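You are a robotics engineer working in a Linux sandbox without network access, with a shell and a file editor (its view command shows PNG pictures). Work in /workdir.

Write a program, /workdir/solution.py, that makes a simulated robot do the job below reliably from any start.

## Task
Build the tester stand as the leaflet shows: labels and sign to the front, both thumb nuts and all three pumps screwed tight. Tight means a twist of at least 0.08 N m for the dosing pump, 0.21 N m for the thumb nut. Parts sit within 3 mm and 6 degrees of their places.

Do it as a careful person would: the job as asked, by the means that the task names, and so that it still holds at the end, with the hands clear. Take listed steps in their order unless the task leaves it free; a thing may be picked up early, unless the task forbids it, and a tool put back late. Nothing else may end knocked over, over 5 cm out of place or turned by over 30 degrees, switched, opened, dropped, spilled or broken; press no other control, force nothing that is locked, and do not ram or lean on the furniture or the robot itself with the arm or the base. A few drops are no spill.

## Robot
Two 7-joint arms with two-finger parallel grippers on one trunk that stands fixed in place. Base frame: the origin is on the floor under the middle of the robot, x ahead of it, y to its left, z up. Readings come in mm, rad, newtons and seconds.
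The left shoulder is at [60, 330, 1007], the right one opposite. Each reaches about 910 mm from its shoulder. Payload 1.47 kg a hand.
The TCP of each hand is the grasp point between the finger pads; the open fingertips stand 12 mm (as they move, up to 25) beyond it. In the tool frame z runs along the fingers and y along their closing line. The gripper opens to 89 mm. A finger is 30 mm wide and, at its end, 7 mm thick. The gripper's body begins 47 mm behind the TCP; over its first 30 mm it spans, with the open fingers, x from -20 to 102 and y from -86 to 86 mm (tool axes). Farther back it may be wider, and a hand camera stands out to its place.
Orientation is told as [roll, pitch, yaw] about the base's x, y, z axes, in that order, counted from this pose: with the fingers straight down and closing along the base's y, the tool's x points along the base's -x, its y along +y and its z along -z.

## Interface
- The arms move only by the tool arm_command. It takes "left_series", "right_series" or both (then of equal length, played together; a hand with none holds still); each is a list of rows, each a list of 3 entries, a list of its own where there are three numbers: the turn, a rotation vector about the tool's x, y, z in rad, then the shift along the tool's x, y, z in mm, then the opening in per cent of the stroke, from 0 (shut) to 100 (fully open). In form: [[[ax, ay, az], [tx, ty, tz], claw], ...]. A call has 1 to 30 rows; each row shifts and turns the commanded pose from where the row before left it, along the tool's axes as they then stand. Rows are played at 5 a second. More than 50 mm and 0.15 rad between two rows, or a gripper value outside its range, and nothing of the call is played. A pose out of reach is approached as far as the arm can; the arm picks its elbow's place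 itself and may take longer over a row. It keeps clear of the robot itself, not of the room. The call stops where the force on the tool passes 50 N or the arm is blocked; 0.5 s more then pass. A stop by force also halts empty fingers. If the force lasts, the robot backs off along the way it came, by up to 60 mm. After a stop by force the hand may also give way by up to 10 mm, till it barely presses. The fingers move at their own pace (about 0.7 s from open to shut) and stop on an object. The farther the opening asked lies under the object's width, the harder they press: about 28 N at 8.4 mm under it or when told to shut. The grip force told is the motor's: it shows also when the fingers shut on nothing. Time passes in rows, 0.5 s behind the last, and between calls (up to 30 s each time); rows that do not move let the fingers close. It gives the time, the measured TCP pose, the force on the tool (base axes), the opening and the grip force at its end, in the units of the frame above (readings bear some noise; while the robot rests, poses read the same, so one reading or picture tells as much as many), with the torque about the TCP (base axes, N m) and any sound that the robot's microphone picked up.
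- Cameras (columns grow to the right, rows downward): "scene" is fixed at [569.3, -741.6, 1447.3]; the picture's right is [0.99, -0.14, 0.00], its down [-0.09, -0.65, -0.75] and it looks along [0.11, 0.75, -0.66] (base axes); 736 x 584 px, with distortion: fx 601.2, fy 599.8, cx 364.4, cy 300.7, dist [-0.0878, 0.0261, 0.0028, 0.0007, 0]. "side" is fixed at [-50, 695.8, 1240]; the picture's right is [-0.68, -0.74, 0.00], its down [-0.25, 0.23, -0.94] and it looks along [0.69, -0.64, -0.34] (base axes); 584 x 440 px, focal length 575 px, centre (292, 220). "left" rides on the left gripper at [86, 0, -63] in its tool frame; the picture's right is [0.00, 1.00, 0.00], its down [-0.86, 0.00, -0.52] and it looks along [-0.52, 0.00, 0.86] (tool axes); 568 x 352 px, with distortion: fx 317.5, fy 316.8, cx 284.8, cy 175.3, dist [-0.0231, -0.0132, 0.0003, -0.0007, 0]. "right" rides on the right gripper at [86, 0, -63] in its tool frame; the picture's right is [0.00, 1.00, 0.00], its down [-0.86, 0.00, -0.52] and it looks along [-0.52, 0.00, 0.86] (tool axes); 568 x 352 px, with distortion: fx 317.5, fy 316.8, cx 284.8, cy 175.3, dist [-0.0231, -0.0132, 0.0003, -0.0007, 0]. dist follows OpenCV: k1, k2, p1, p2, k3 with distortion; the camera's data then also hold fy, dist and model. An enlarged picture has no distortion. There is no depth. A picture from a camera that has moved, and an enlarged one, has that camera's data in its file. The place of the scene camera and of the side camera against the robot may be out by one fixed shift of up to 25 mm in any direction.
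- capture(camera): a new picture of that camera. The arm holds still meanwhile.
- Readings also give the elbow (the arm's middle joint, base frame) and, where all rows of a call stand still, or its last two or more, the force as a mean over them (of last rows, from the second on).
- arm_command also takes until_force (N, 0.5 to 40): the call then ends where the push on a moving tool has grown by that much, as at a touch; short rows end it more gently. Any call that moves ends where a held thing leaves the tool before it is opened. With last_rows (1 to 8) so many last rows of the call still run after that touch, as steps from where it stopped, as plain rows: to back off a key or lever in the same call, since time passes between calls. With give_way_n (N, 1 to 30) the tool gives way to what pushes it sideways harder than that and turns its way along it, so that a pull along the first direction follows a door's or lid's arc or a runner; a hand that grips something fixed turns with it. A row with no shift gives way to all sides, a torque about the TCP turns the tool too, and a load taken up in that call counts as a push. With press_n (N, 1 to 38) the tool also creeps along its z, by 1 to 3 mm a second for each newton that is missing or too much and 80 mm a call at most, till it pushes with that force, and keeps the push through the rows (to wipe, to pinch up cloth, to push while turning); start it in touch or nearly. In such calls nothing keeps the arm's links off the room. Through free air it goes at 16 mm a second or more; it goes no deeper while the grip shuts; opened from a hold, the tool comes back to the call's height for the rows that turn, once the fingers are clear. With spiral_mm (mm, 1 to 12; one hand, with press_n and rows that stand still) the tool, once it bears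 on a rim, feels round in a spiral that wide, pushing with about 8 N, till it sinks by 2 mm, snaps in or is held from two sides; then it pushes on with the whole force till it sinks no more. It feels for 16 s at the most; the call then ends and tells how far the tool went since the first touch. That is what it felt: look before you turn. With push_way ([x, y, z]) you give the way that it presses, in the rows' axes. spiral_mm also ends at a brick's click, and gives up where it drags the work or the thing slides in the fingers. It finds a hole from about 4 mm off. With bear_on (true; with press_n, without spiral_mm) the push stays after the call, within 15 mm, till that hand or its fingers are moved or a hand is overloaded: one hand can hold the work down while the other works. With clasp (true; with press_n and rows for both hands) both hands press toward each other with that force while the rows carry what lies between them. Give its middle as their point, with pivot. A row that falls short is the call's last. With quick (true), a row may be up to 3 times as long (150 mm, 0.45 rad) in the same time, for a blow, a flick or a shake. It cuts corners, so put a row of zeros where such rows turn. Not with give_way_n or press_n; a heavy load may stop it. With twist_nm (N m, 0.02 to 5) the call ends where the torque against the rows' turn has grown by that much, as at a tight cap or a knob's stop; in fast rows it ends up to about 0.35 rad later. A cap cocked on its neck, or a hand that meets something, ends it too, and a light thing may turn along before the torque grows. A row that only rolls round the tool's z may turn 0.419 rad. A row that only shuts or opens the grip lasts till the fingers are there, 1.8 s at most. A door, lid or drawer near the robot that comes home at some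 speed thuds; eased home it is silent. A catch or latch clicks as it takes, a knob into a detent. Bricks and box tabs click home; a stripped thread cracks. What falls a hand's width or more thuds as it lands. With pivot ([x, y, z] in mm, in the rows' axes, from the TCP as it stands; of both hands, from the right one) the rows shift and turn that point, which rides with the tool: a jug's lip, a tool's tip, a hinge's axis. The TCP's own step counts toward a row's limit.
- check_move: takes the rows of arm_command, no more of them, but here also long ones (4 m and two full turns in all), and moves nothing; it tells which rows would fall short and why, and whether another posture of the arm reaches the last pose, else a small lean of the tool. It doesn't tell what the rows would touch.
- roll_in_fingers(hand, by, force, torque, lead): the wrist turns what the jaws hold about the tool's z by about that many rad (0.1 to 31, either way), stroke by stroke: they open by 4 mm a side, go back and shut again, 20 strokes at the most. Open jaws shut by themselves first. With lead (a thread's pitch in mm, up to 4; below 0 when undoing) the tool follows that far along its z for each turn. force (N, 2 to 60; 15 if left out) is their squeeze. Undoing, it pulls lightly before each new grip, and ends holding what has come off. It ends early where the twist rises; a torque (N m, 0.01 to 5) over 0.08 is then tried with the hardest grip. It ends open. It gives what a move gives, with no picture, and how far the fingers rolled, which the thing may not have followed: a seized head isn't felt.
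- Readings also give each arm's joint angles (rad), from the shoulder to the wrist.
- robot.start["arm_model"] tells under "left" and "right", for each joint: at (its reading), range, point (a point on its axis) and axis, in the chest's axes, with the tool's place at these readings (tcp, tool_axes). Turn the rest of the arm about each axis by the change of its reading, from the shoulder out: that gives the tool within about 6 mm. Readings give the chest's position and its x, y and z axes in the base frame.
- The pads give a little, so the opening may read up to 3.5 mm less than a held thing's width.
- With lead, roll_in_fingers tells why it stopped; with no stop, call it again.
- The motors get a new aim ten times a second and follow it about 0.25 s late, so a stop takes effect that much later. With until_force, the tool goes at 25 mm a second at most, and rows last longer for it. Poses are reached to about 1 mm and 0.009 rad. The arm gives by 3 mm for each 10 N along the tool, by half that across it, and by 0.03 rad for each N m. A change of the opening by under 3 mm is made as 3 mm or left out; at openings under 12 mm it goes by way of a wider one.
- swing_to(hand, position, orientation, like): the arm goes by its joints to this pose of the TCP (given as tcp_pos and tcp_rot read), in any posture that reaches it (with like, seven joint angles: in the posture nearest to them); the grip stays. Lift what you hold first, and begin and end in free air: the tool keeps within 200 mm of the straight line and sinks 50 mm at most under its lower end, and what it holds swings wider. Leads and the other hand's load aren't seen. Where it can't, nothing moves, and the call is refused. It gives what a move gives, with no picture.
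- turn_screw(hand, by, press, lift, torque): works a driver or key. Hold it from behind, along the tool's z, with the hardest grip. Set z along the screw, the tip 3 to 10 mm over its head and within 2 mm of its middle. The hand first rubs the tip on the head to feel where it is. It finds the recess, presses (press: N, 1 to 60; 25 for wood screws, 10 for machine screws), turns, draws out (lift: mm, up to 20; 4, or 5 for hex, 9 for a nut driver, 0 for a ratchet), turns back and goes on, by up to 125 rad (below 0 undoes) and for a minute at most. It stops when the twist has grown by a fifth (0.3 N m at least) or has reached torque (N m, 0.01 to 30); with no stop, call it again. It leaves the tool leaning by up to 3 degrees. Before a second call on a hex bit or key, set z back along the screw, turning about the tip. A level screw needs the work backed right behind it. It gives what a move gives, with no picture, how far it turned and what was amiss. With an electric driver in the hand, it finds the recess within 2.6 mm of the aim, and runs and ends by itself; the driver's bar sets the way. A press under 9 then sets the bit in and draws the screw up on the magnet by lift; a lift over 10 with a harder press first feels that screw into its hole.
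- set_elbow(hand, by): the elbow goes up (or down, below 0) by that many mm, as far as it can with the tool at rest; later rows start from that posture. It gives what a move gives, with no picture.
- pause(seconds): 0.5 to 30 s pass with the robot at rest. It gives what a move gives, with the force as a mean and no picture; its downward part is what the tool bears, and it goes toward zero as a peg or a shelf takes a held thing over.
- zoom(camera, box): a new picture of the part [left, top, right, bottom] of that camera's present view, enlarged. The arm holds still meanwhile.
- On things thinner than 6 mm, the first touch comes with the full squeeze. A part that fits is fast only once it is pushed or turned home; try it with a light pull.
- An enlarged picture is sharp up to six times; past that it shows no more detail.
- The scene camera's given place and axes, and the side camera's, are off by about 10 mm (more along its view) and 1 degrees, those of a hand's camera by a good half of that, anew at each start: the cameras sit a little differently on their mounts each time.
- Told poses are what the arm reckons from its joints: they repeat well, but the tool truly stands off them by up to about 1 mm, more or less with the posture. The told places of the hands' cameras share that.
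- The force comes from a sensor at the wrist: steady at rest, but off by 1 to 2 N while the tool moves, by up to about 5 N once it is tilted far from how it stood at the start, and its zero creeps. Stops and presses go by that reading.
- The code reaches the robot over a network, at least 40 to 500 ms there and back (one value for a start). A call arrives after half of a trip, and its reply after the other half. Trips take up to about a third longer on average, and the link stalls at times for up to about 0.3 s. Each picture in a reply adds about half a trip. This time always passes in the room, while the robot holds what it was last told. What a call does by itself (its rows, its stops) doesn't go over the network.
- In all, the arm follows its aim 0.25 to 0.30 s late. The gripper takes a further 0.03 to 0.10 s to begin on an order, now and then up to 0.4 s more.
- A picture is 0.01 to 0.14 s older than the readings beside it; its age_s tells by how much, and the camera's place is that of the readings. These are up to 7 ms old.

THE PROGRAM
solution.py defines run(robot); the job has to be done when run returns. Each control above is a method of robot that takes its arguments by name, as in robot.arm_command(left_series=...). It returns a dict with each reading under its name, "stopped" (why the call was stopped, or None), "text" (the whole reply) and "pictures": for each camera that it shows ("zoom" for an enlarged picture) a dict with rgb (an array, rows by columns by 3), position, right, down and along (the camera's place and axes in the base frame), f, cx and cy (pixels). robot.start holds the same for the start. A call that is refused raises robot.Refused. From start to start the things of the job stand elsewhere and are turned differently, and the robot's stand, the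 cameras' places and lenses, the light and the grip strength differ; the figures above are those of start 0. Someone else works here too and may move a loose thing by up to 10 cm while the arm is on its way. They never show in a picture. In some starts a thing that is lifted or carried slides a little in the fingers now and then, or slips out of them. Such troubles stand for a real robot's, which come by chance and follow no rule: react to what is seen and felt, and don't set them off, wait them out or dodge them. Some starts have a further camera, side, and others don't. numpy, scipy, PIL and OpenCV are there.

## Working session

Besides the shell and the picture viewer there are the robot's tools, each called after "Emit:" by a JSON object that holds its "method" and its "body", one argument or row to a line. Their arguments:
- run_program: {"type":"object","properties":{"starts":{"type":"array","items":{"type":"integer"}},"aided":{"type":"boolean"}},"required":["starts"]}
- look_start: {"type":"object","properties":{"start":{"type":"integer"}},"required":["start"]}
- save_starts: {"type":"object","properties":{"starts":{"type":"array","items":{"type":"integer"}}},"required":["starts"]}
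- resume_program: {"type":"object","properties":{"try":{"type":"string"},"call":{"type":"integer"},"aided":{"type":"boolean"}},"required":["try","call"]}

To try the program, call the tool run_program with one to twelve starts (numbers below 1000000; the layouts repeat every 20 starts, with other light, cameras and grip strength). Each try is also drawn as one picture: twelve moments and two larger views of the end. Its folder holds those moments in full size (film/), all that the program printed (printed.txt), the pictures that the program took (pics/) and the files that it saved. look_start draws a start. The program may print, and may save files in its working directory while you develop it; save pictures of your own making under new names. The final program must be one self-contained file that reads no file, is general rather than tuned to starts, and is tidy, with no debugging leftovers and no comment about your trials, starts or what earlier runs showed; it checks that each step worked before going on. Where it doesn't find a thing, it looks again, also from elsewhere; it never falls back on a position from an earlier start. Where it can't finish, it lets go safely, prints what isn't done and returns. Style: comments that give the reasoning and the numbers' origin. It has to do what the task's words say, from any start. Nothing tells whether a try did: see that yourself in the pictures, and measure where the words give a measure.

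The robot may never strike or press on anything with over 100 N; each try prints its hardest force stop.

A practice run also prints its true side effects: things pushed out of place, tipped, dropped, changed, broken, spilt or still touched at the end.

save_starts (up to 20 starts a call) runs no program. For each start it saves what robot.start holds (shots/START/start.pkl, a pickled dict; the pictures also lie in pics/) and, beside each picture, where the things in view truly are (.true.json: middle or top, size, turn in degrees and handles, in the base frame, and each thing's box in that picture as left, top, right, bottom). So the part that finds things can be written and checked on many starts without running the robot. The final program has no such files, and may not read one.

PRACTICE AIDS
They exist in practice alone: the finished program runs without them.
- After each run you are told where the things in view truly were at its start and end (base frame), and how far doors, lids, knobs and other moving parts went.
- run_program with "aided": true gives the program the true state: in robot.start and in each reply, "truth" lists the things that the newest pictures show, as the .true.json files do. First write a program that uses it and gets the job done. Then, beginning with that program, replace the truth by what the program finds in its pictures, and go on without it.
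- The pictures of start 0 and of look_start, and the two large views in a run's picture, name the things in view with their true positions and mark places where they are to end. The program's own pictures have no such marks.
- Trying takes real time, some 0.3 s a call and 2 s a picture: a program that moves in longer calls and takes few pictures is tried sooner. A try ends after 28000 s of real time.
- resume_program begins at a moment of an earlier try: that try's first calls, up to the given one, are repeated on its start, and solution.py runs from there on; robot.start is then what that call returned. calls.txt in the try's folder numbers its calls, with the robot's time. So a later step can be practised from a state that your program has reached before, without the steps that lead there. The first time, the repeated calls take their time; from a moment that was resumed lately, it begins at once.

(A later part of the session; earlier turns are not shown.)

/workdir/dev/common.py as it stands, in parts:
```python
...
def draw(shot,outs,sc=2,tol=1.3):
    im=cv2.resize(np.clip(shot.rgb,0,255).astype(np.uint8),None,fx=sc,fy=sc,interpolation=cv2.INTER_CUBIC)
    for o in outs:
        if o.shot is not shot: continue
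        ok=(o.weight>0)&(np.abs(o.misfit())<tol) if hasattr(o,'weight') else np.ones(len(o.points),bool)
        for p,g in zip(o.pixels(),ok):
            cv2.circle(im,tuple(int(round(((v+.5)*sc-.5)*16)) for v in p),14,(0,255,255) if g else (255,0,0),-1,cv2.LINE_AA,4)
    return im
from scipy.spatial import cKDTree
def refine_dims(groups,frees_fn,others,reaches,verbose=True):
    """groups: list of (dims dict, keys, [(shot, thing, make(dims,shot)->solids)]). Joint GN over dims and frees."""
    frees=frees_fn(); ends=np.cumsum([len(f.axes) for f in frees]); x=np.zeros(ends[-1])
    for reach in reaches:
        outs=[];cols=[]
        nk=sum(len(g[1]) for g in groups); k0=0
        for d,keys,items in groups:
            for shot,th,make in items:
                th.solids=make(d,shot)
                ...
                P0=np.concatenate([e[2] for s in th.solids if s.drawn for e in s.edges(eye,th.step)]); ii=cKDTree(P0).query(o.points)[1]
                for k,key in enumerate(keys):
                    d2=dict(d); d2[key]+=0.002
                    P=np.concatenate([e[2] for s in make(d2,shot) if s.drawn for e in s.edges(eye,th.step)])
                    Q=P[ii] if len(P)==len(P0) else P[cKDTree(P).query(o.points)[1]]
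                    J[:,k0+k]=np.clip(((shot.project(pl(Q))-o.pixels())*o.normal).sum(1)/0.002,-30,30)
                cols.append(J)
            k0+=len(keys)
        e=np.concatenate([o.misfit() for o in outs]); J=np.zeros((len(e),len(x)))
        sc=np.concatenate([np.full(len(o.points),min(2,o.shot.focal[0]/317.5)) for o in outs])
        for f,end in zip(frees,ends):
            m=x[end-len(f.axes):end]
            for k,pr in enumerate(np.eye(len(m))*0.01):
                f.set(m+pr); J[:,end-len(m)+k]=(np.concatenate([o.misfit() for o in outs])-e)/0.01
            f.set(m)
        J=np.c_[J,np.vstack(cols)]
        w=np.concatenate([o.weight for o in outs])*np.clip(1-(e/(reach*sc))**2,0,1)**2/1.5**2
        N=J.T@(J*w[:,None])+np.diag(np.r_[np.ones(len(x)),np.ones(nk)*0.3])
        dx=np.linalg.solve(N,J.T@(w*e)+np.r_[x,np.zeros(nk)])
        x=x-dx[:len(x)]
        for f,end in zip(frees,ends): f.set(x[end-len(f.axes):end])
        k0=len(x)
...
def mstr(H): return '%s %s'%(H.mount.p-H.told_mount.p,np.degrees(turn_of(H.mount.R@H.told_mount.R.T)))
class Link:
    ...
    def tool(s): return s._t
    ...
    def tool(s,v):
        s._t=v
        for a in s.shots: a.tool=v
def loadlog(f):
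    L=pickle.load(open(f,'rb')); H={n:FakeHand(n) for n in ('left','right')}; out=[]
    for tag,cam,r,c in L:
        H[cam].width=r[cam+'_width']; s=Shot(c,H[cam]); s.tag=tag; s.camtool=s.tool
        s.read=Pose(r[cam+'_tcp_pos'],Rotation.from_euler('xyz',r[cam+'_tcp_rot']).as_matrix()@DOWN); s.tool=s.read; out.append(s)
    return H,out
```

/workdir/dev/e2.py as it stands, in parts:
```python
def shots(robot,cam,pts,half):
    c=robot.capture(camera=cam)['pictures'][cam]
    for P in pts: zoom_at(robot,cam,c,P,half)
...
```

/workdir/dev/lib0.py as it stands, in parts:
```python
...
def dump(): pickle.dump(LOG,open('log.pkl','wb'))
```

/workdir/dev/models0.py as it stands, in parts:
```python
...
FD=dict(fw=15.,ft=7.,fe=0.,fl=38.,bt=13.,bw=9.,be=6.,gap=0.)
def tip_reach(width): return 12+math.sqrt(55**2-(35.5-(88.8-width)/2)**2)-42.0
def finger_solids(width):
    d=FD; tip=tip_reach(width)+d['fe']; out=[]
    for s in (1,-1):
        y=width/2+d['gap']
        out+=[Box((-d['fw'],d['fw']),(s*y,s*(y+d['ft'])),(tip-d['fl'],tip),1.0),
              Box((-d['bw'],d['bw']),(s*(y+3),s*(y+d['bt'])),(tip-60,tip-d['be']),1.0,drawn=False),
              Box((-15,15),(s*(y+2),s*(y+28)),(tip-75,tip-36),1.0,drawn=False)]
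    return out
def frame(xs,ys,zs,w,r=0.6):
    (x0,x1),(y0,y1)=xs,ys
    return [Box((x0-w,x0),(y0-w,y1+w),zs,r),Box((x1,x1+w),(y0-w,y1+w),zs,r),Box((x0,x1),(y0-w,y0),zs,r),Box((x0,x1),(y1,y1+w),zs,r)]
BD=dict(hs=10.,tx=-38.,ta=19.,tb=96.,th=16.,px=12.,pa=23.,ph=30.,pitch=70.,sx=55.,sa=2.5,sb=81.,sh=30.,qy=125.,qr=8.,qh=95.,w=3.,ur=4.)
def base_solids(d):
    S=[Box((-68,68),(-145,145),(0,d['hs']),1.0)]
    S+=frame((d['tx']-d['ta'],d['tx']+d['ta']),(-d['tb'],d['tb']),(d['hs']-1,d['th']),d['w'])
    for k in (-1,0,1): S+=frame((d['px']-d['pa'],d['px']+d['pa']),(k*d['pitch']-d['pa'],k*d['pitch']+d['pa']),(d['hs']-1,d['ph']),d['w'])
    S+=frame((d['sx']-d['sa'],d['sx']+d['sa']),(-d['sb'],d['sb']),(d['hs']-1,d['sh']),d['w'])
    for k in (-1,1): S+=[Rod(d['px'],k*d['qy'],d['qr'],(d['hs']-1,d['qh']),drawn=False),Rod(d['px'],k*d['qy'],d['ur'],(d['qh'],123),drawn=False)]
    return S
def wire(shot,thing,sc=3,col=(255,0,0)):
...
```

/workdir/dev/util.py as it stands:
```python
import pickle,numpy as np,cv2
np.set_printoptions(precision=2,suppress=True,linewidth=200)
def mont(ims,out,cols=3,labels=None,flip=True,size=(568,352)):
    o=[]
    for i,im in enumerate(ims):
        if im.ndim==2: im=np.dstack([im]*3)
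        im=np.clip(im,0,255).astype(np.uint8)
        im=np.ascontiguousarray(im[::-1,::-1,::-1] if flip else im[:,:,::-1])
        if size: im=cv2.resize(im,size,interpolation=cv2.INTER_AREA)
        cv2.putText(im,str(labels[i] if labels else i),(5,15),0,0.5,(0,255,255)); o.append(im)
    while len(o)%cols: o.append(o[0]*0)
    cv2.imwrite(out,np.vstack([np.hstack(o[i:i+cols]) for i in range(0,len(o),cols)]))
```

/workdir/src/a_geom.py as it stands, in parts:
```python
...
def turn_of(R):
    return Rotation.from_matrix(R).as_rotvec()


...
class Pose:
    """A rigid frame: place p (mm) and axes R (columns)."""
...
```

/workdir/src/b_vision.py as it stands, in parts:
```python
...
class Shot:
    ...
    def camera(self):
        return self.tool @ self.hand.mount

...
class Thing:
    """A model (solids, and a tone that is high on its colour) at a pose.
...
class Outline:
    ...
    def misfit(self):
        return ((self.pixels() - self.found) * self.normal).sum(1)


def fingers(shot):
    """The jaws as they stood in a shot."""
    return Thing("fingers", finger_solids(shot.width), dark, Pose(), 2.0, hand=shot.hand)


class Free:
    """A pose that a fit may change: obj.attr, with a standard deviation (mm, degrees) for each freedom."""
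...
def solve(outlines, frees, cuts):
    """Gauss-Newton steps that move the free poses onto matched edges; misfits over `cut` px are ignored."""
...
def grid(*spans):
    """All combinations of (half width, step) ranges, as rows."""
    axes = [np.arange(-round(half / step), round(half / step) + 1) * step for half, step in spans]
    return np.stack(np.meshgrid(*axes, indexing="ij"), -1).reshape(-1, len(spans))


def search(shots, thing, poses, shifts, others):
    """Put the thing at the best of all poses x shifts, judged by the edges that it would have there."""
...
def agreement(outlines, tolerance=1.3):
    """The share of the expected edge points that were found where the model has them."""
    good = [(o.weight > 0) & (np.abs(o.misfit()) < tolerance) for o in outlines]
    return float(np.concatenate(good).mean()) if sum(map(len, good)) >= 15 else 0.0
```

View /workdir/pics/a.png

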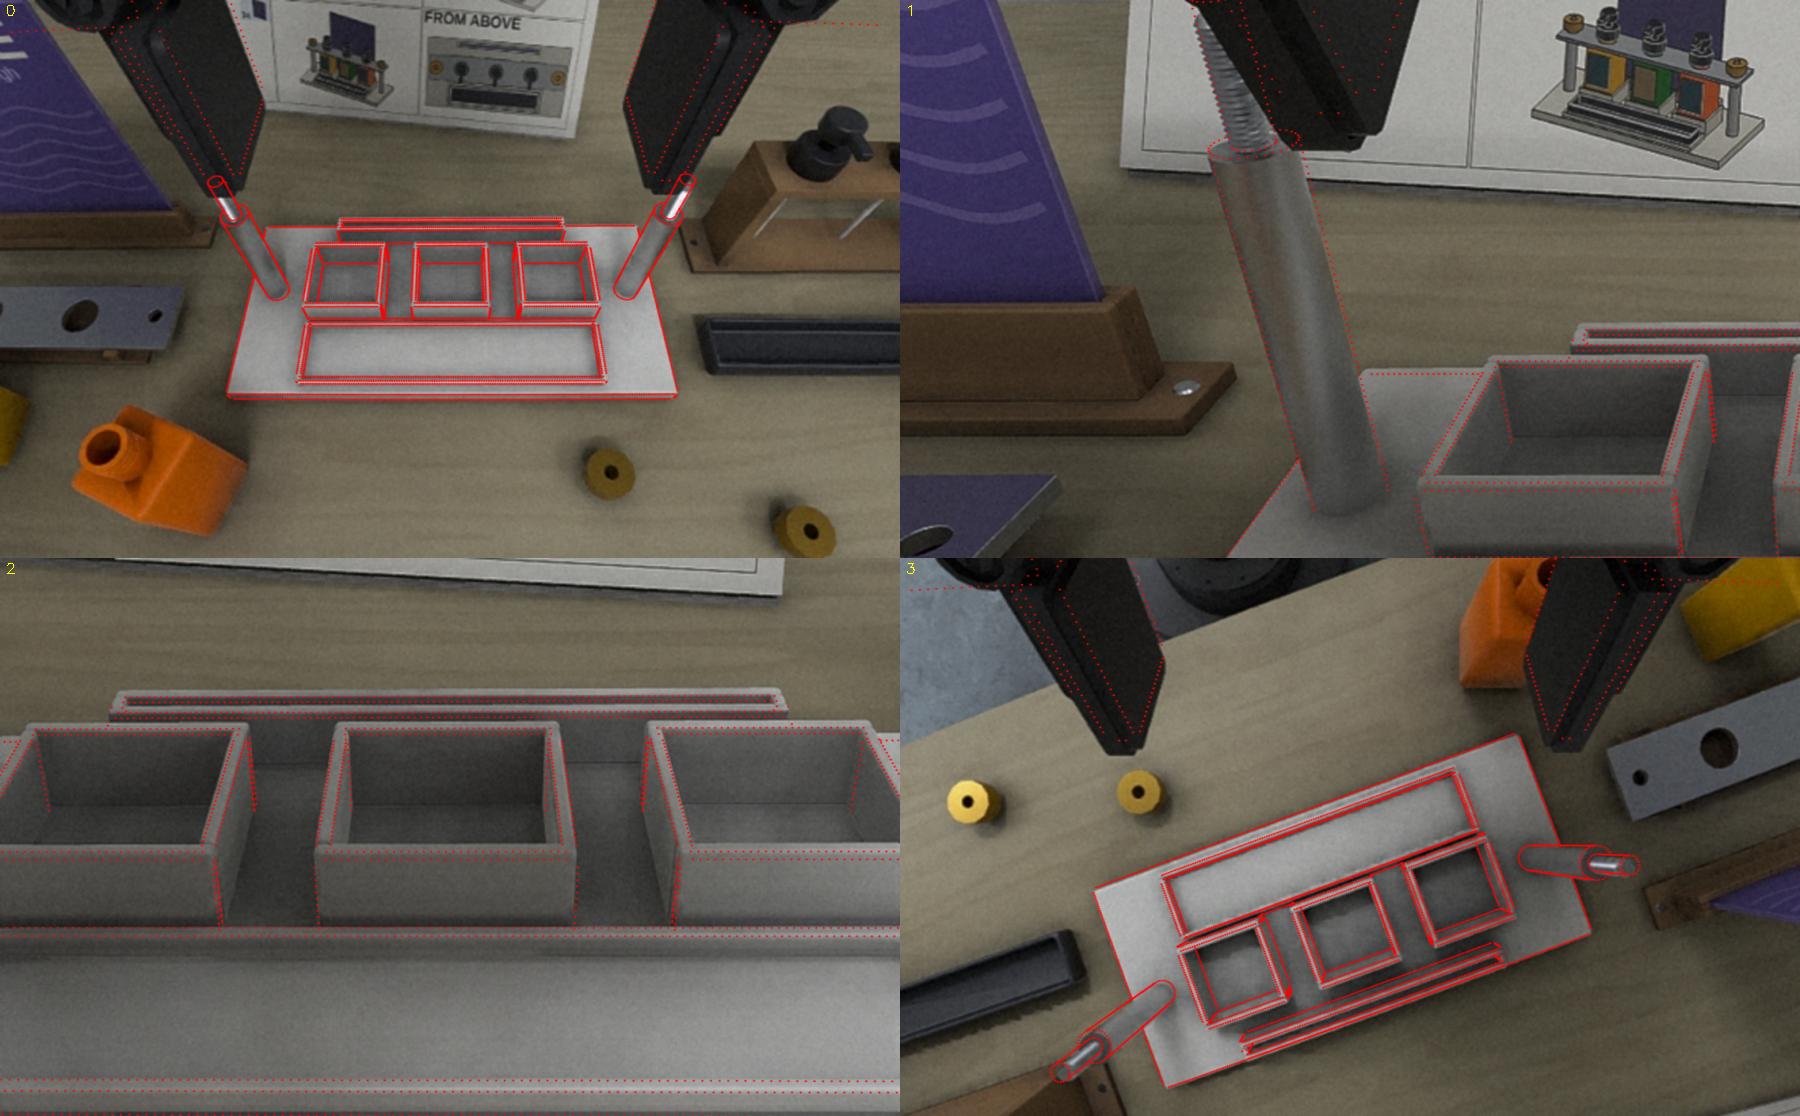

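```bash
cd /workdir; sed -i "s/S+=\[Rod(d\['px'\],k\*d\['qy'\],d\['qr'\],(d\['hs'\]-1,d\['qh'\]),drawn=False)/S+=[Rod(d['px'],k*d['qy'],d['qr'],(d['hs']-1,d['qh']),drawn=d.get('post',False))/" dev/models0.py; cat > dev/g4.py <<'EOF'
exec(open('dev/common.py').read()); exec(open('dev/models0.py').read())
BD.update({'hs': 10., 'tx': -38, 'ta': 19.5, 'tb': 96.5, 'th': 15, 'px': 10., 'pa': 23, 'ph': 32., 'pitch': 72, 'sx': 57, 'sa': 2.5, 'sb': 81, 'sh': 26, 'w': 3,'qy':126,'qh':92})
FD['fe']=2
base=Thing('base',base_solids(BD),white,Pose([700,0,740]),3.0,True)
hands=[];shots=[]
for k in (1,2,3,4):
    H,S=loadlog(f'runs/009_start{k}/log.pkl'); shots+=S
    for h in H.values():
        hands.append(h); outs=[]; ag=[]
        for s in S:
            if s.hand is h and s.tag=='base':
                ax=s.camera.R
                sc=search([s],base,[Pose([700,0,740],rz(a)) for a in (-1,0,1)],grid((16,1.5),(16,1.5),(12,4))@ax.T,[])
                o=fit([(s,base)],[Free(base,'pose',[5,5,5,.7,.7,.7])],[],[4,3,3,2]); outs+=o; ag.append(agreement(o))
        base.pose=Pose([700,0,740])
        solve(outs,[Free(h,'mount',[5,5,5,.7,.7,.7])],[60,30,10,5,3]); print(k,h.name,mstr(h),agreement(outs),np.array(ag))
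links=[]
for s in shots:
    if s.focal[0]<400: links.append([s])
    else: links[-1].append(s)
links=[Link(l) for l in links if l[0].tag=='base']
keys=[k for k in BD if k not in('qy','qr','qh','ur')]
bs=[s for s in shots if s.tag.startswith('base')]
for h in hands: h.m0=h.mount
frees=[Free(h,'mount',[9,9,9,1.7,1.7,1.7]) for h in hands]+[Free(l,'tool',[.4,.4,.4,.07,.07,.07]) for l in links]
EOF
cat > dev/g5.py <<'EOF'
exec(open('dev/g4.py').read())
# alternate: per-hand poses, then dims
for it in range(4):
    for h in hands:
        ls=[l for l in links if l.shots[0].hand is h]
        for l in ls: l.tool=l.t0
        fr=[Free(h,'mount',[9,9,9,1.7,1.7,1.7])]+[Free(l,'tool',[.4,.4,.4,.07,.07,.07]) for l in ls]
        o=fit([(s,base) for s in bs if s.hand is h],fr,[],[3,2])
        if it==3: print(mstr(h),agreement(o),'dev',np.std([l.tool.p-l.t0.p for l in ls],0),'cam',np.std([l.tool.p-l.shots[0].camtool.p for l in ls],0),np.degrees(np.std([turn_of(l.tool.R@l.t0.R.T) for l in ls],0)))
    refine_dims([(BD,keys,[(s,base,lambda d,s:base_solids(d)) for s in bs]),(FD,['fw','ft','fe','fl','gap'],[(s,fingers(s),lambda d,s:finger_solids(s.width,d)) for s in shots if s.tag in('finger','base')][::2])],lambda:[Free(base,'pose',[.01,0,0,0,0,0])],[],[3,2] if it<2 else [2,1.5])
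    base.solids=base_solids(BD)
pickle.dump(([h.mount.p for h in hands],[h.mount.R for h in hands]),open('dev/mounts0.pkl','wb'))
fs=[s for s in shots if s.tag=='finger']
mont([wire(s,[base,fingers(s)],2) for s in (bs[3],bs[5],fs[1],fs[5])],'pics/a.png',2,size=(900,558))
EOF
sed -i 's/def finger_solids(width):/def finger_solids(width,d=FD):/; s/    d=FD; tip/    tip/' dev/models0.py; time python3 dev/g5.py
```

```text
1 left [ 3.15 -1.77 -6.47] [-0.52 -0.82 -0.09] 0.7109031617751311 [0.74 0.77 0.87 0.72 0.75 0.73]
1 right [0.89 4.28 5.22] [-0.12 -1.08 -0.87] 0.6809605488850772 [0.78 0.78 0.85 0.68 0.73 0.75]
2 left [-1.15  2.55 -3.17] [ 0.26 -0.19  0.78] 0.7455621301775148 [0.77 0.77 0.86 0.68 0.78 0.71]
2 right [-0.64  1.2   9.29] [-0.12 -0.59 -0.1 ] 0.6325865002836075 [0.77 0.78 0.88 0.7  0.75 0.72]
3 left [ 2.14 -2.44 17.  ] [-0.06 -1.05  0.27] 0.645052156752185 [0.77 0.77 0.9  0.71 0.73 0.76]
3 right [-6.   -1.2   5.82] [ 0.13 -0.94  0.15] 0.6188347072795864 [0.78 0.76 0.8  0.68 0.75 0.73]
4 left [ 4.49 -1.35  4.05] [ 0.37 -0.3  -0.22] 0.6440251572327044 [0.78 0.78 0.9  0.72 0.75 0.75]
4 right [-8.56  0.9   5.06] [ 0.08 -0.3   0.47] 0.6847795563044089 [0.74 0.76 0.83 0.69 0.77 0.73]
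rms 0.46368285838655476 agree 0.7766895200783546
{'hs': 10.05, 'tx': -37.82, 'ta': 18.97, 'tb': 96.55, 'th': 14.32, 'px': 9.75, 'pa': 22.44, 'ph': 32.85, 'pitch': 71.72, 'sx': 56.91, 'sa': 2.35, 'sb': 80.15, 'sh': 26.38, 'w': 3.46}
{'fw': 15.24, 'ft': 7.29, 'fe': 1.98, 'fl': 38.01, 'gap': -0.24}
rms 0.39828430233221046 agree 0.7925348768180469
{'hs': 10.14, 'tx': -38.13, 'ta': 18.85, 'tb': 96.45, 'th': 14.59, 'px': 9.71, 'pa': 22.39, 'ph': 33.0, 'pitch': 71.67, 'sx': 56.83, 'sa': 2.33, 'sb': 80.04, 'sh': 26.51, 'w': 3.49}
{'fw': 15.55, 'ft': 7.12, 'fe': 1.96, 'fl': 38.01, 'gap': -0.28}
rms 0.3623546990155698 agree 0.7835069908273221
{'hs': 10.17, 'tx': -38.28, 'ta': 18.82, 'tb': 96.35, 'th': 14.9, 'px': 9.68, 'pa': 22.38, 'ph': 33.13, 'pitch': 71.65, 'sx': 56.77, 'sa': 2.32, 'sb': 79.98, 'sh': 26.62, 'w': 3.5}
{'fw': 15.89, 'ft': 6.75, 'fe': 2.06, 'fl': 38.01, 'gap': -0.23}
[ 0.2  -1.8  -8.59] [-0.54 -0.21 -0.06] 0.8004152925369489 dev [0.29 0.22 0.25] cam [0.29 0.17 0.28] [0.03 0.04 0.01]
[-3.63  4.66  2.41] [-0.03 -0.1  -0.88] 0.7463830839619142 dev [0.33 0.24 0.33] cam [0.36 0.2  0.29] [0.03 0.12 0.03]
[-3.53  2.8  -4.55] [0.28 0.28 0.85] 0.7990535129231889 dev [0.27 0.22 0.16] cam [0.21 0.23 0.23] [0.03 0.04 0.04]
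[-4.23  0.39  6.54] [-0.25  0.23 -0.17] 0.7712154561017364 dev [0.38 0.22 0.27] cam [0.33 0.13 0.3 ] [0.04 0.09 0.03]
[-1.46 -2.84 14.1 ] [-0.13 -0.21  0.28] 0.7218551150269212 dev [0.22 0.33 0.38] cam [0.38 0.2  0.3 ] [0.04 0.05 0.04]
[-9.88 -0.12  3.01] [ 0.32 -0.08  0.18] 0.7951822112415071 dev [0.27 0.31 0.3 ] cam [0.24 0.33 0.24] [0.04 0.07 0.02]
[ 0.03 -1.93  0.75] [ 0.28  0.69 -0.23] 0.7920731707317074 dev [0.31 0.34 0.26] cam [0.29 0.19 0.26] [0.05 0.08 0.03]
[-10.8   -0.47   3.95] [-0.13  0.17  0.35] 0.7955053389620065 dev [0.38 0.27 0.22] cam [0.25 0.29 0.18] [0.04 0.06 0.03]
rms 0.36957975600568943 agree 0.7696614620912581
{'hs': 10.2, 'tx': -38.4, 'ta': 18.8, 'tb': 96.26, 'th': 15.17, 'px': 9.64, 'pa': 22.36, 'ph': 33.26, 'pitch': 71.61, 'sx': 56.72, 'sa': 2.32, 'sb': 79.95, 'sh': 26.72, 'w': 3.5}
{'fw': 16.2, 'ft': 6.43, 'fe': 2.09, 'fl': 38.02, 'gap': -0.19}
real	1m25.077s
user	1m33.686s
sys	0m1.237s
```

View /workdir/pics/a.png

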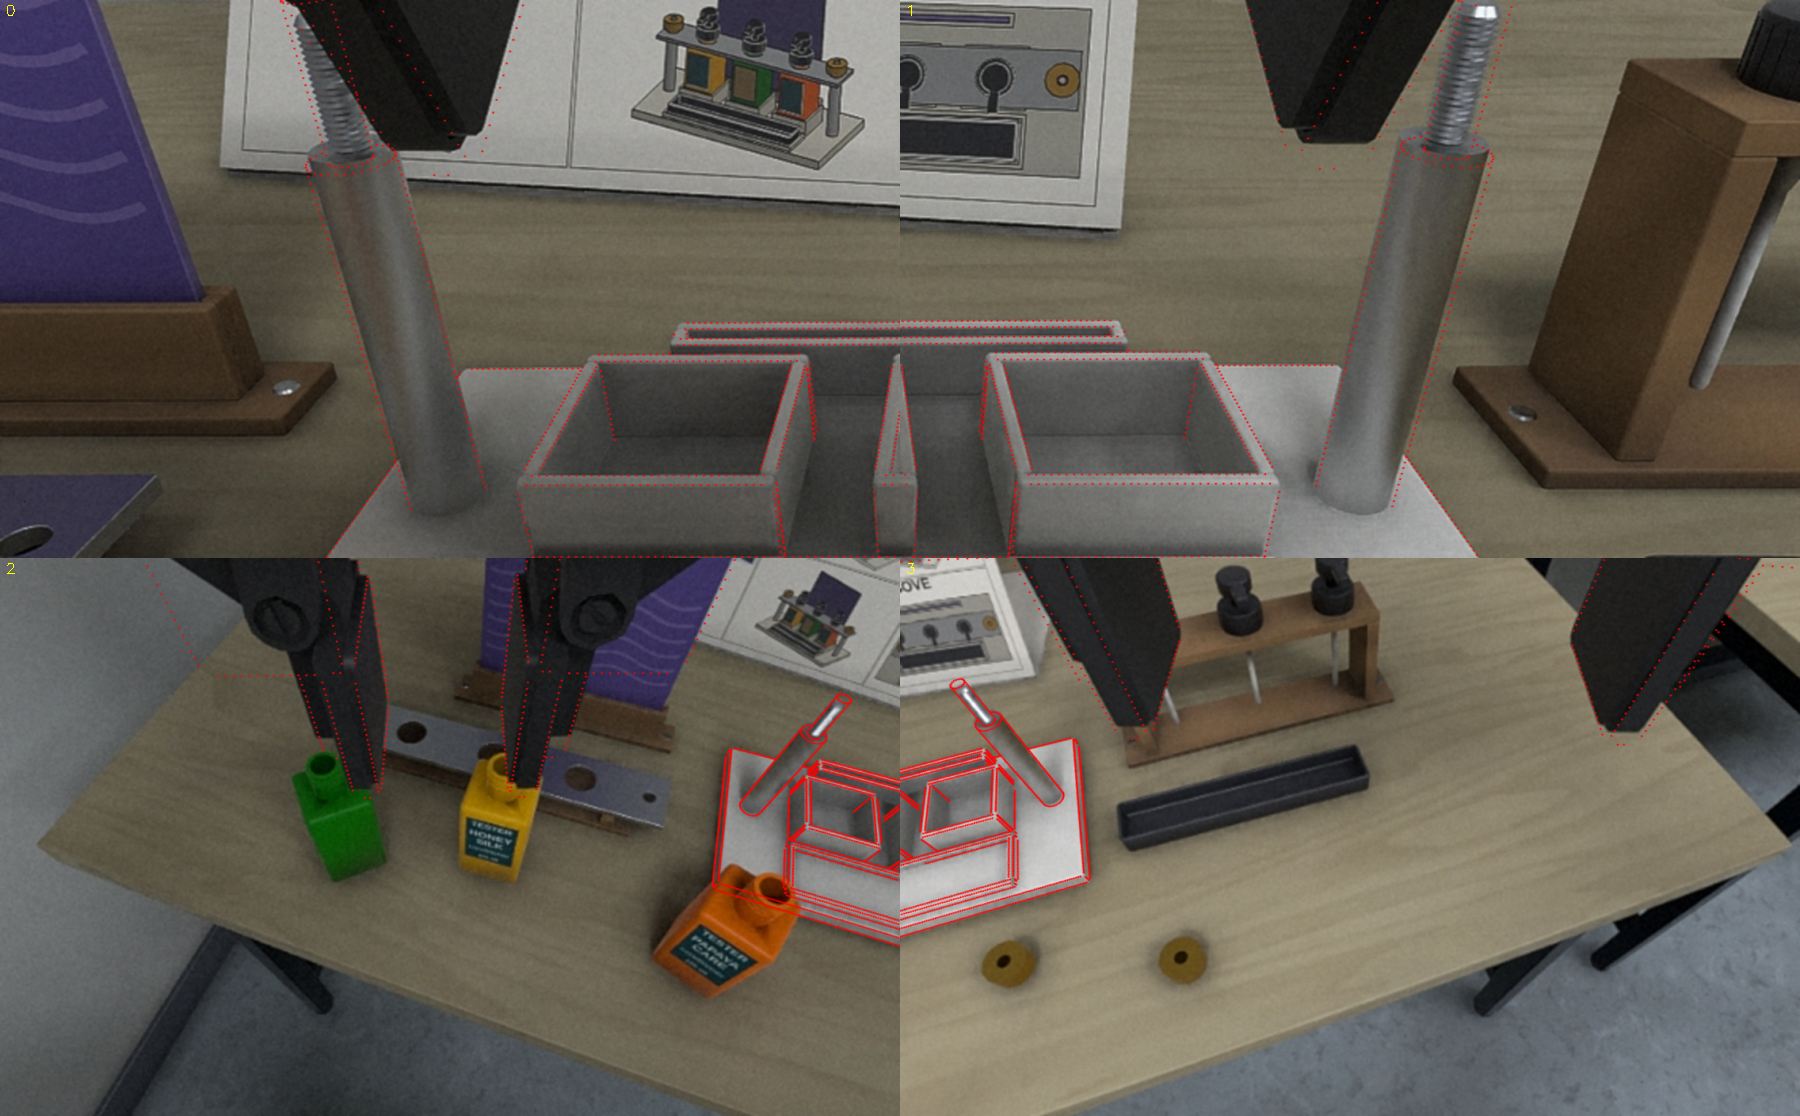

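```bash
cd /workdir; cat > dev/g6.py <<'EOF'
exec(open('dev/common.py').read())
H,S=loadlog('runs/009_start1/log.pkl')
fs=[s for s in S if s.tag=='finger']; bs=[s for s in S if s.tag=='base']
def crop(s): 
    im=np.clip((s.rgb[215:352,290:520]/255)**0.55*255,0,255); return cv2.resize(im,None,fx=3,fy=3,interpolation=cv2.INTER_CUBIC)
mont([crop(s) for s in (bs[4],fs[3],fs[4])],'pics/a.png',3,size=None)
EOF
python3 dev/g6.py
```

```text
(no output)
```

View /workdir/pics/a.png

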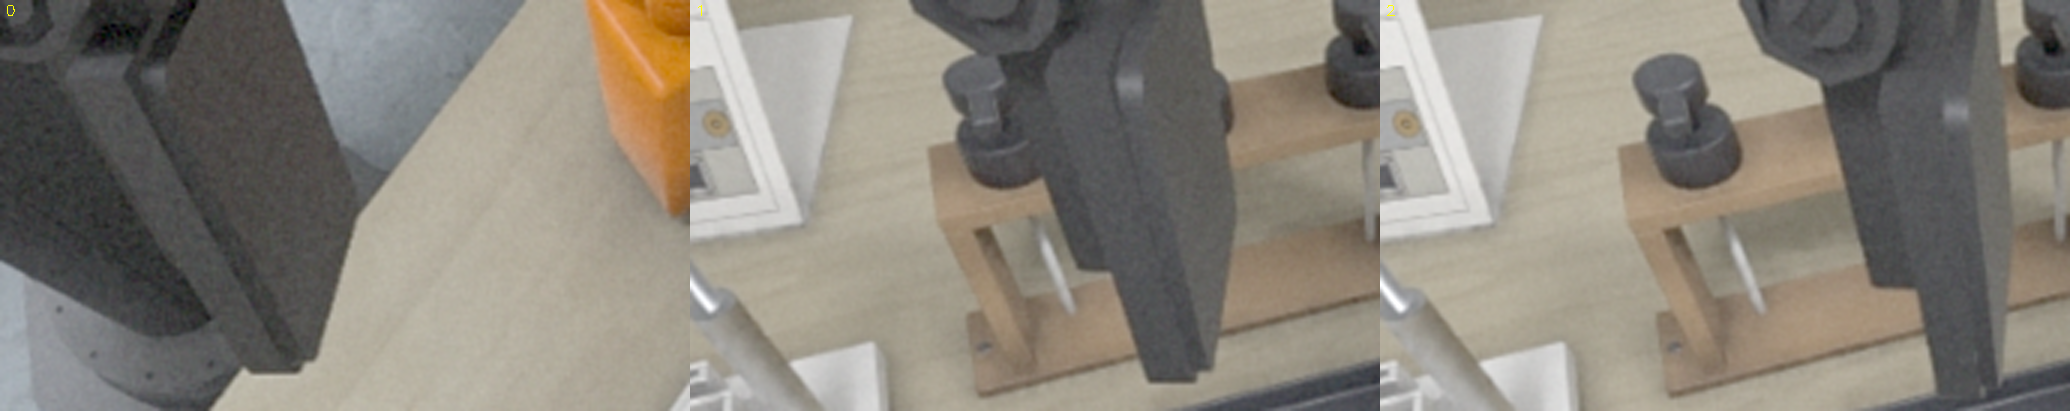

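```bash
cd /workdir; python3 - <<'EOF'
s=open('dev/models0.py').read()
a=s.index('FD=dict'); b=s.index('def frame')
s=s[:a]+'''FD=dict(pw=14.5,pe=0.,fw=16.,ft=7.,fe=0.,gap=0.,bt=12.,bw=9.,be=6.,L=55.,y0=35.5)
def tip_reach(width,d=FD): return 12+math.sqrt(d['L']**2-(d['y0']-(88.8-width)/2)**2)-math.sqrt(d['L']**2-d['y0']**2)
def finger_solids(width,d=FD):
    tip=tip_reach(width,d); out=[]
    for s in (1,-1):
        y=width/2+d['gap']
        out+=[Box((-d['pw'],d['pw']),(s*y,s*(y+2)),(tip-36,tip+d['pe'])),
              Box((-d['fw'],d['fw']),(s*(y+2),s*(y+d['ft'])),(tip-38,tip+d['fe'])),
              Box((-d['bw'],d['bw']),(s*(y+3),s*(y+d['bt'])),(tip-60,tip-d['be']),drawn=False),
              Box((-15,15),(s*(y+2),s*(y+22)),(tip-75,tip-34),drawn=False)]
    return out
'''+s[b:]
s=s.replace("S=[Box((-68,68),(-145,145),(0,d['hs']),1.0)]","b=d.get('b',0); S=[Box((-68-b,68+b),(-145-b,145+b),(0,d['hs']),1.0)]")
open('dev/models0.py','w').write(s)
s=open('dev/common.py').read()
s=s.replace("""                f.set(m+pr); J[:,end-len(m)+k]=(np.concatenate([o.misfit() for o in outs])-e)/0.01""","""                f.set(m+pr); J[:,end-len(m)+k]=(np.concatenate([o.misfit() if dep(o,f) else e0 for o,e0 in zip(outs,es)])-e)/0.01""")
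s=s.replace("e=np.concatenate([o.misfit() for o in outs]); J=","es=[o.misfit() for o in outs]; e=np.concatenate(es); J=")
s=s.replace("def refine_dims","def dep(o,f): return f.obj is o.thing or f.obj is o.shot.hand or f.obj is o.shot or o.shot in getattr(f.obj,'shots',())\ndef refine_dims")
open('dev/common.py','w').write(s)
EOF
cat > dev/g5.py <<'EOF'
exec(open('dev/g4.py').read())
BD.update(b=0.2,th=16,tx=-38,ta=19,tb=96,qy=125.5,qh=92)
keys=[k for k in BD if k not in('qy','qr','qh','ur','pitch')]
base.solids=base_solids(BD)
for h in hands: h.mount=h.told_mount
fr=[]
for h in hands:
    ls=[l for l in links if l.shots[0].hand is h]
    h.mount=h.m0
    f=[Free(h,'mount',[9,9,9,1.7,1.7,1.7])]+[Free(l,'tool',[.4,.4,.4,.07,.07,.07]) for l in ls]
    fs=[s for s in shots if s.hand is h and s.tag in('finger','base')]
    o=fit([(s,base) for s in bs if s.hand is h and s.tag=='base'],f,[],[3,2])
    print(mstr(h),end=' ')
    o=fit([(s,base) for s in bs if s.hand is h and s.tag=='base']+[(s,fingers(s)) for s in fs],f,[],[5,3,3]); print(mstr(h))
    for l in ls: l.tool=l.t0
fing=[(s,fingers(s),lambda d,s:finger_solids(s.width,d)) for i,s in enumerate(shots) if s.tag=='finger' or (s.tag=='base' and i%3==0)]
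o=refine_dims([(BD,keys,[(s,base,lambda d,s:base_solids(d)) for s in bs]),(FD,['pw','pe','fw','ft','fe','gap','y0'],fing)],lambda:[Free(h,'mount',[9,9,9,1.7,1.7,1.7]) for h in hands]+[Free(l,'tool',[.4,.4,.4,.07,.07,.07]) for l in links],[],[4,3,3,2.5,2,2,2,1.5,1.5,1.5])
for h in hands:
    ls=[l for l in links if l.shots[0].hand is h]
    print(mstr(h),agreement([a for a in o if a.shot.hand is h and a.thing is not base]),'dev',np.std([l.tool.p-l.t0.p for l in ls],0),'cam',np.std([l.tool.p-l.shots[0].camtool.p for l in ls],0),np.mean([l.tool.p-l.t0.p for l in ls],0),np.mean([l.tool.p-l.shots[0].camtool.p for l in ls],0),np.degrees(np.std([turn_of(l.tool.R@l.t0.R.T) for l in ls],0)))
pickle.dump(([h.mount.p for h in hands],[h.mount.R for h in hands]),open('dev/mounts0.pkl','wb'))
fs=[s for s in shots if s.tag=='finger']
mont([draw(s,o) for s in (bs[3],bs[8],fs[1],fs[5])],'pics/a.png',2,size=(900,558))
EOF
time python3 dev/g5.py | tail -n +9
```

```text
[ 1.61 -1.78 -8.34] [-0.54 -0.42 -0.07] [ 1.61 -2.17 -9.48] [-0.61 -0.35 -0.08]
[-1.17  4.97  3.16] [ 0.01 -0.54 -0.83] [-1.09  4.78  1.46] [ 0.03 -0.44 -0.86]
[-2.25  2.88 -4.33] [0.29 0.09 0.85] [-1.86  2.63 -5.09] [0.29 0.1  0.84]
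[-2.39  0.62  7.01] [-0.22 -0.08 -0.14] [-2.76  0.16  5.18] [-0.28  0.08 -0.18]
[-0.57 -2.69 14.11] [-0.11 -0.3   0.29] [ 0.28 -2.99 12.65] [-0.16 -0.36  0.3 ]
[-8.41  0.07  3.21] [ 0.35 -0.31  0.21] [-8.14  0.17  1.41] [ 0.31 -0.23  0.23]
[ 1.92 -1.66  1.18] [ 0.32  0.38 -0.22] [ 1.82 -1.97 -0.5 ] [ 0.26  0.49 -0.22]
[-9.56 -0.22  4.08] [-0.09 -0.02  0.37] [-9.24 -0.99  3.  ] [-0.13  0.    0.33]
rms 0.4126520196393312 agree 0.8484012840637507
{'hs': 10.51, 'tx': -41.18, 'ta': 18.69, 'tb': 95.77, 'th': 17.12, 'px': 9.92, 'pa': 22.59, 'ph': 33.09, 'sx': 59.03, 'sa': 2.25, 'sb': 81.65, 'sh': 22.22, 'w': 3.44, 'b': 0.06}
{'pw': 19.23, 'pe': 1.52, 'fw': 14.78, 'ft': 6.68, 'fe': 0.2, 'gap': 0.57, 'y0': 36.91}
[ -4.35  -1.94 -12.01] [-0.57  1.1  -0.01] 0.5365853658536586 dev [0.89 0.48 0.51] cam [0.84 0.28 0.55] [-0.19  0.41  0.31] [ 0.06 -0.13 -0.22] [0.11 0.3  0.06]
[-1.5   4.81  2.06] [ 0.   -0.52 -0.85] 0.6426512968299711 dev [0.72 0.22 0.7 ] cam [0.63 0.17 0.7 ] [-0.22 -0.1  -0.61] [-0.37  0.45 -0.44] [0.02 0.11 0.01]
[-8.52  2.85 -7.86] [0.28 1.65 0.89] 0.3333333333333333 dev [0.72 0.4  0.49] cam [0.59 0.22 0.49] [0.04 0.43 0.45] [0.41 0.75 0.04] [0.12 0.29 0.09]
[-2.84  0.27  5.95] [-0.25 -0.06 -0.16] 0.6687306501547987 dev [0.68 0.24 0.62] cam [0.66 0.14 0.71] [-0.54  0.23 -0.61] [-0.68 -0.52 -0.13] [0.03 0.14 0.02]
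[-0.22 -2.98 13.32] [-0.14 -0.38  0.3 ] 0.7536764705882353 dev [0.61 0.22 0.62] cam [0.52 0.17 0.52] [-0.46  0.29 -0.49] [ 0.07  0.67 -1.  ] [0.02 0.09 0.04]
[-8.56  0.32  2.22] [ 0.38 -0.35  0.23] 0.6910569105691057 dev [0.62 0.23 0.65] cam [0.48 0.25 0.64] [-0.4  -0.42 -0.77] [-0.58 -0.86 -0.45] [0.03 0.14 0.03]
[ 1.39 -1.98  0.04] [ 0.27  0.44 -0.22] 0.6796407185628742 dev [0.61 0.26 0.61] cam [0.51 0.12 0.75] [-0.53  0.19 -0.62] [-0.29  0.82 -1.06] [0.03 0.12 0.03]
[-16.28  -1.31   0.8 ] [-0.23  1.65  0.25] 0.3446601941747573 dev [0.86 0.47 0.42] cam [0.77 0.39 0.44] [-0.02  0.16  0.57] [ 0.46 -0.22  0.9 ] [0.09 0.31 0.09]
real	1m37.399s
user	1m42.293s
sys	0m3.525s
```

View /workdir/pics/a.png

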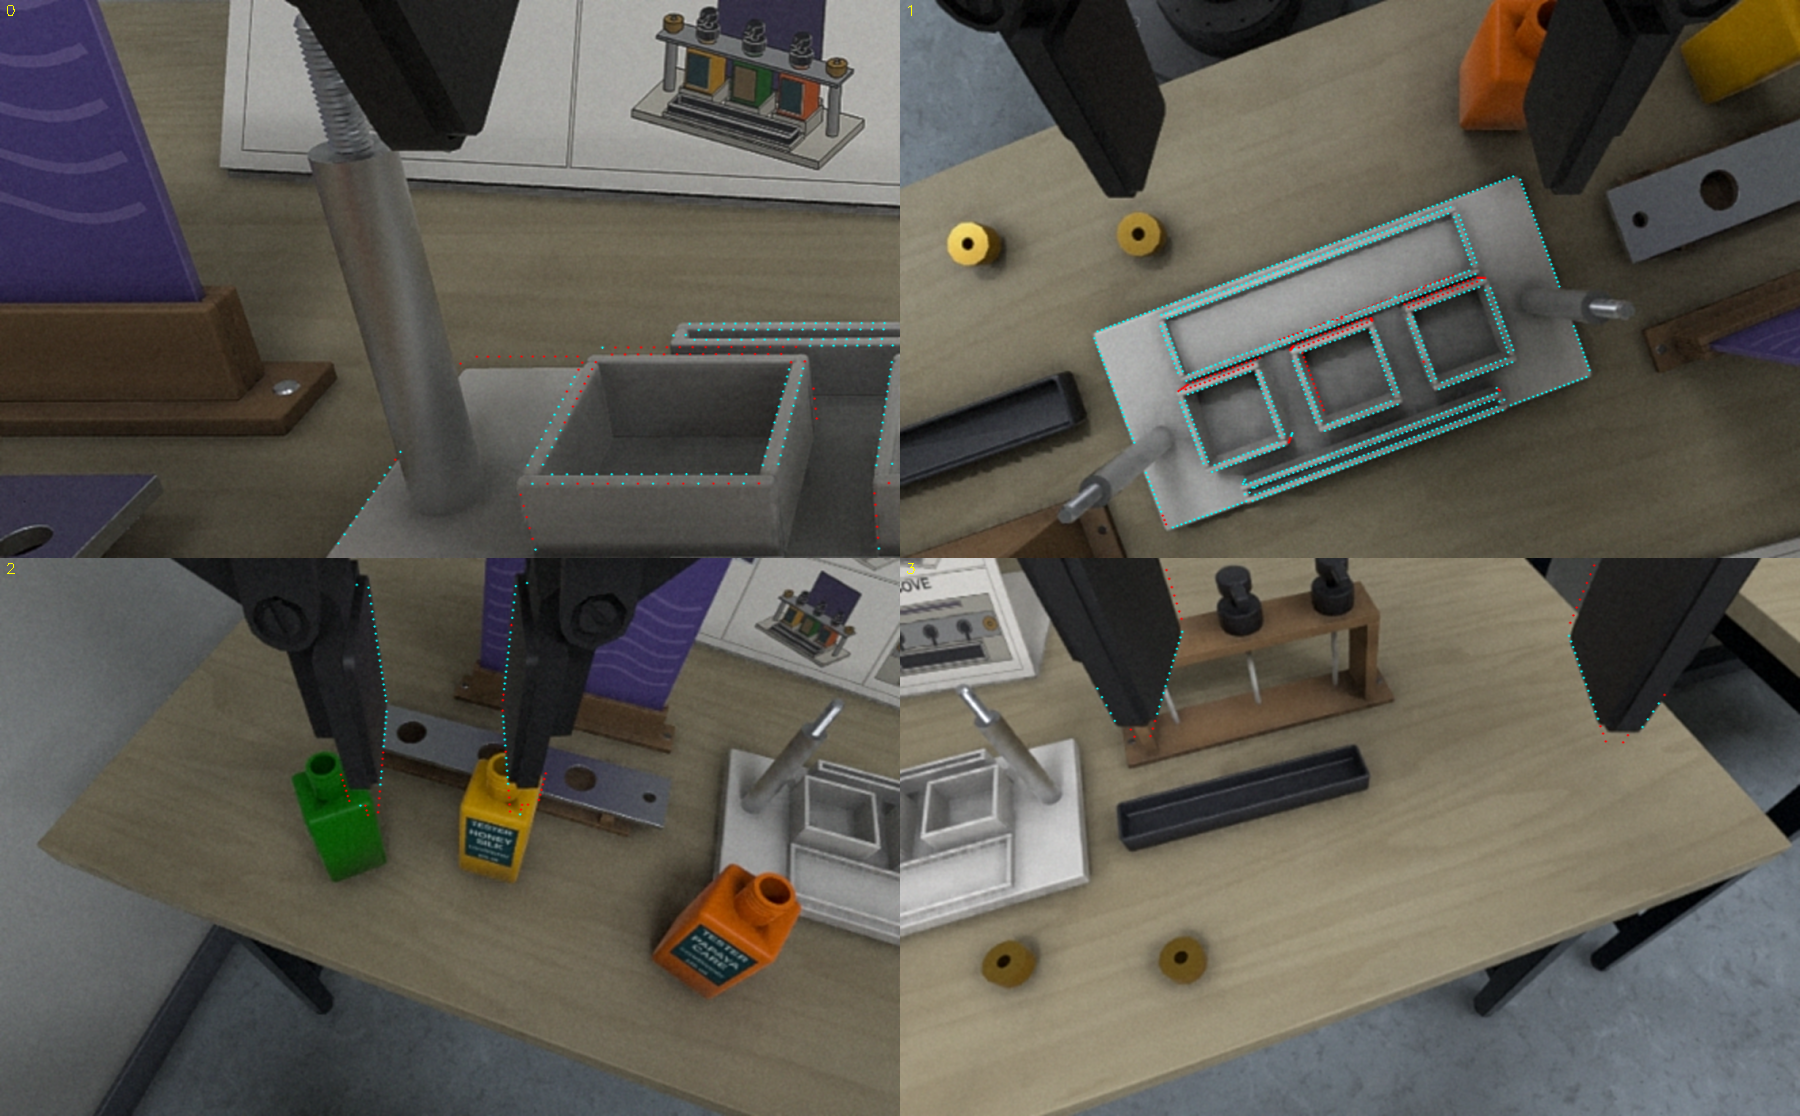

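```bash
cd /workdir; python3 - <<'EOF'
s=open('dev/models0.py').read()
s=s.replace("Box((-d['pw'],d['pw']),","Box((-d['pw'],13),")
s=s.replace("""    for k in (-1,0,1): S+=""","""    for a in S[1:]: a.drawn=d.get('tray',False)
    for k in (-1,0,1): S+=""")
open('dev/models0.py','w').write(s)
EOF
cat > dev/g5.py <<'EOF'
exec(open('dev/g4.py').read())
BD.update(b=0.2,th=15,tx=-38,ta=19,tb=96,qy=125.5,qh=92,pa=22.7,w=3.4,sa=2.3,sb=80.6)
keys=['hs','px','pa','ph','sx','sa','sb','sh','w','b']
base.solids=base_solids(BD)
for h in hands:
    ls=[l for l in links if l.shots[0].hand is h]
    f=[Free(h,'mount',[9,9,9,1.7,1.7,1.7])]+[Free(l,'tool',[.4,.4,.4,.07,.07,.07]) for l in ls]
    o=fit([(s,base) for s in bs if s.hand is h and s.tag=='base'],f,[],[3,2,2])
    o=fit([(s,base) for s in bs if s.hand is h],f,[],[4,3])
    for l in ls: l.tool=l.t0
def rep(o):
  for h in hands:
    ls=[l for l in links if l.shots[0].hand is h]
    print(mstr(h),round(agreement([a for a in o if a.shot.hand is h and a.thing is not base]),2),'dev',np.std([l.tool.p-l.t0.p for l in ls],0),'cam',np.std([l.tool.p-l.shots[0].camtool.p for l in ls],0),np.mean([l.tool.p-l.t0.p for l in ls],0),np.mean([l.tool.p-l.shots[0].camtool.p for l in ls],0),np.degrees(np.std([turn_of(l.tool.R@l.t0.R.T) for l in ls],0)))
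def frees():
    for l in links: l.tool=l.t0
    return [Free(h,'mount',[9,9,9,1.7,1.7,1.7]) for h in hands]+[Free(l,'tool',[.4,.4,.4,.07,.07,.07]) for l in links]
G=(BD,keys,[(s,base,lambda d,s:base_solids(d)) for s in bs])
o=refine_dims([G],frees,[],[2,2,2,1.5,1.5,1.5]); rep(o)
fing=[(s,fingers(s),lambda d,s:finger_solids(s.width,d)) for i,s in enumerate(shots) if s.tag=='finger' or (s.tag=='base' and i%3==0)]
FD.update(fe=0,pe=0)
GF=(FD,['pw','pe','fw','ft','fe','gap'],fing)
o=refine_dims([GF],lambda:[Free(base,'pose',[.01,0,0,0,0,0])],[],[8,6,5,4,4,3,3])
GF=(FD,['pw','pe','fw','ft','fe','gap','y0'],fing)
o=refine_dims([G,GF],frees,[],[2,2,2,1.5,1.5,1.5]); rep(o)
pickle.dump(([h.mount.p for h in hands],[h.mount.R for h in hands],[(l.tool.p,l.tool.R) for l in links]),open('dev/mounts0.pkl','wb'))
fs=[s for s in shots if s.tag=='finger']
mont([draw(s,o) for s in (bs[3],bs[8],fs[1],fs[5])],'pics/a.png',2,size=(900,558))
EOF
time python3 dev/g5.py | tail -n +9
```

```text
rms 0.28849839606051747 agree 0.8968912120735734
{'hs': 10.28, 'px': 10.02, 'pa': 22.5, 'ph': 32.68, 'sx': 57.19, 'sa': 2.32, 'sb': 80.28, 'sh': 26.38, 'w': 3.53, 'b': -0.02}
[ 1.27 -1.94 -8.66] [-0.55 -0.37 -0.07] 0.0 dev [0.38 0.23 0.27] cam [0.29 0.17 0.3 ] [-0.29  0.14 -0.19] [-0.04 -0.4  -0.72] [0.02 0.03 0.01]
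[-1.72  4.9   2.73] [-0.   -0.43 -0.85] 0.0 dev [0.45 0.24 0.31] cam [0.32 0.2  0.25] [-0.24 -0.21 -0.2 ] [-0.38  0.34 -0.03] [0.02 0.06 0.01]
[-2.59  2.71 -4.63] [0.27 0.15 0.83] 0.0 dev [0.31 0.21 0.19] cam [0.2  0.21 0.27] [ 0.02  0.23 -0.07] [ 0.39  0.55 -0.48] [0.03 0.03 0.04]
[-2.67  0.54  6.67] [-0.26  0.03 -0.16] 0.0 dev [0.41 0.23 0.22] cam [0.4  0.13 0.24] [-0.3   0.01 -0.16] [-0.43 -0.74  0.32] [0.03 0.04 0.02]
[ 0.01 -2.91 15.24] [-0.13 -0.66  0.28] 0.0 dev [1.05 0.33 0.67] cam [1.17 0.29 0.62] [-0.    0.14  0.1 ] [ 0.52  0.52 -0.41] [0.04 0.15 0.04]
[-8.86 -0.01  2.96] [ 0.33 -0.24  0.2 ] 0.0 dev [0.39 0.32 0.27] cam [0.23 0.34 0.2 ] [-0.38 -0.48 -0.24] [-0.56 -0.92  0.08] [0.04 0.05 0.02]
[ 1.31 -1.89  0.69] [ 0.29  0.5  -0.23] 0.0 dev [0.34 0.35 0.24] cam [0.21 0.2  0.29] [-0.5   0.23 -0.25] [-0.26  0.86 -0.69] [0.04 0.05 0.02]
[-9.95 -0.35  3.88] [-0.12  0.04  0.36] 0.0 dev [0.42 0.27 0.22] cam [0.24 0.29 0.15] [-0.    0.27 -0.07] [ 0.48 -0.1   0.25] [0.04 0.05 0.03]
rms 0.730131412450923 agree 0.776171875
{'pw': 15.81, 'pe': 2.09, 'fw': 15.18, 'ft': 6.83, 'fe': 0.56, 'gap': 0.26}
rms 0.280304079601874 agree 0.8984911093244582
{'hs': 10.28, 'px': 10.02, 'pa': 22.49, 'ph': 32.68, 'sx': 57.18, 'sa': 2.32, 'sb': 80.26, 'sh': 26.38, 'w': 3.53, 'b': -0.02}
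{'pw': 15.5, 'pe': 1.75, 'fw': 15.16, 'ft': 6.88, 'fe': 0.45, 'gap': 0.18, 'y0': 35.55}
[ 1.13 -2.11 -8.36] [-0.58 -0.36 -0.08] 0.97 dev [0.43 0.21 0.27] cam [0.35 0.18 0.31] [-0.39  0.16  0.02] [-0.14 -0.38 -0.51] [0.02 0.03 0.01]
[-1.66  4.73  2.63] [-0.01 -0.43 -0.85] 0.88 dev [0.45 0.27 0.3 ] cam [0.3  0.23 0.25] [-0.18 -0.18 -0.28] [-0.33  0.37 -0.11] [0.02 0.06 0.02]
[-2.29  2.54 -3.94] [0.25 0.09 0.82] 0.99 dev [0.34 0.21 0.13] cam [0.19 0.19 0.19] [-0.03  0.3   0.33] [ 0.34  0.62 -0.09] [0.03 0.04 0.04]
[-3.08  0.16  6.46] [-0.3   0.08 -0.17] 0.96 dev [0.42 0.28 0.27] cam [0.45 0.15 0.31] [-0.34  0.12 -0.23] [-0.48 -0.63  0.25] [0.03 0.03 0.02]
[-0.14 -3.   14.44] [-0.15 -0.59  0.27] 0.94 dev [1.23 0.28 0.68] cam [1.35 0.28 0.62] [ 0.14  0.13 -0.37] [ 0.66  0.51 -0.88] [0.04 0.15 0.03]
[-8.82  0.21  2.74] [ 0.34 -0.22  0.22] 0.94 dev [0.35 0.25 0.27] cam [0.2  0.28 0.19] [-0.36 -0.52 -0.39] [-0.53 -0.97 -0.07] [0.03 0.05 0.02]
[ 1.3  -1.95  0.64] [ 0.28  0.51 -0.23] 0.95 dev [0.33 0.33 0.24] cam [0.2  0.18 0.3 ] [-0.5   0.24 -0.29] [-0.26  0.87 -0.73] [0.04 0.05 0.02]
[-9.95 -1.05  4.18] [-0.17  0.03  0.33] 0.88 dev [0.48 0.31 0.21] cam [0.32 0.24 0.14] [0.03 0.39 0.13] [0.51 0.02 0.46] [0.03 0.05 0.03]
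real	1m17.050s
user	1m21.859s
sys	0m3.126s
```

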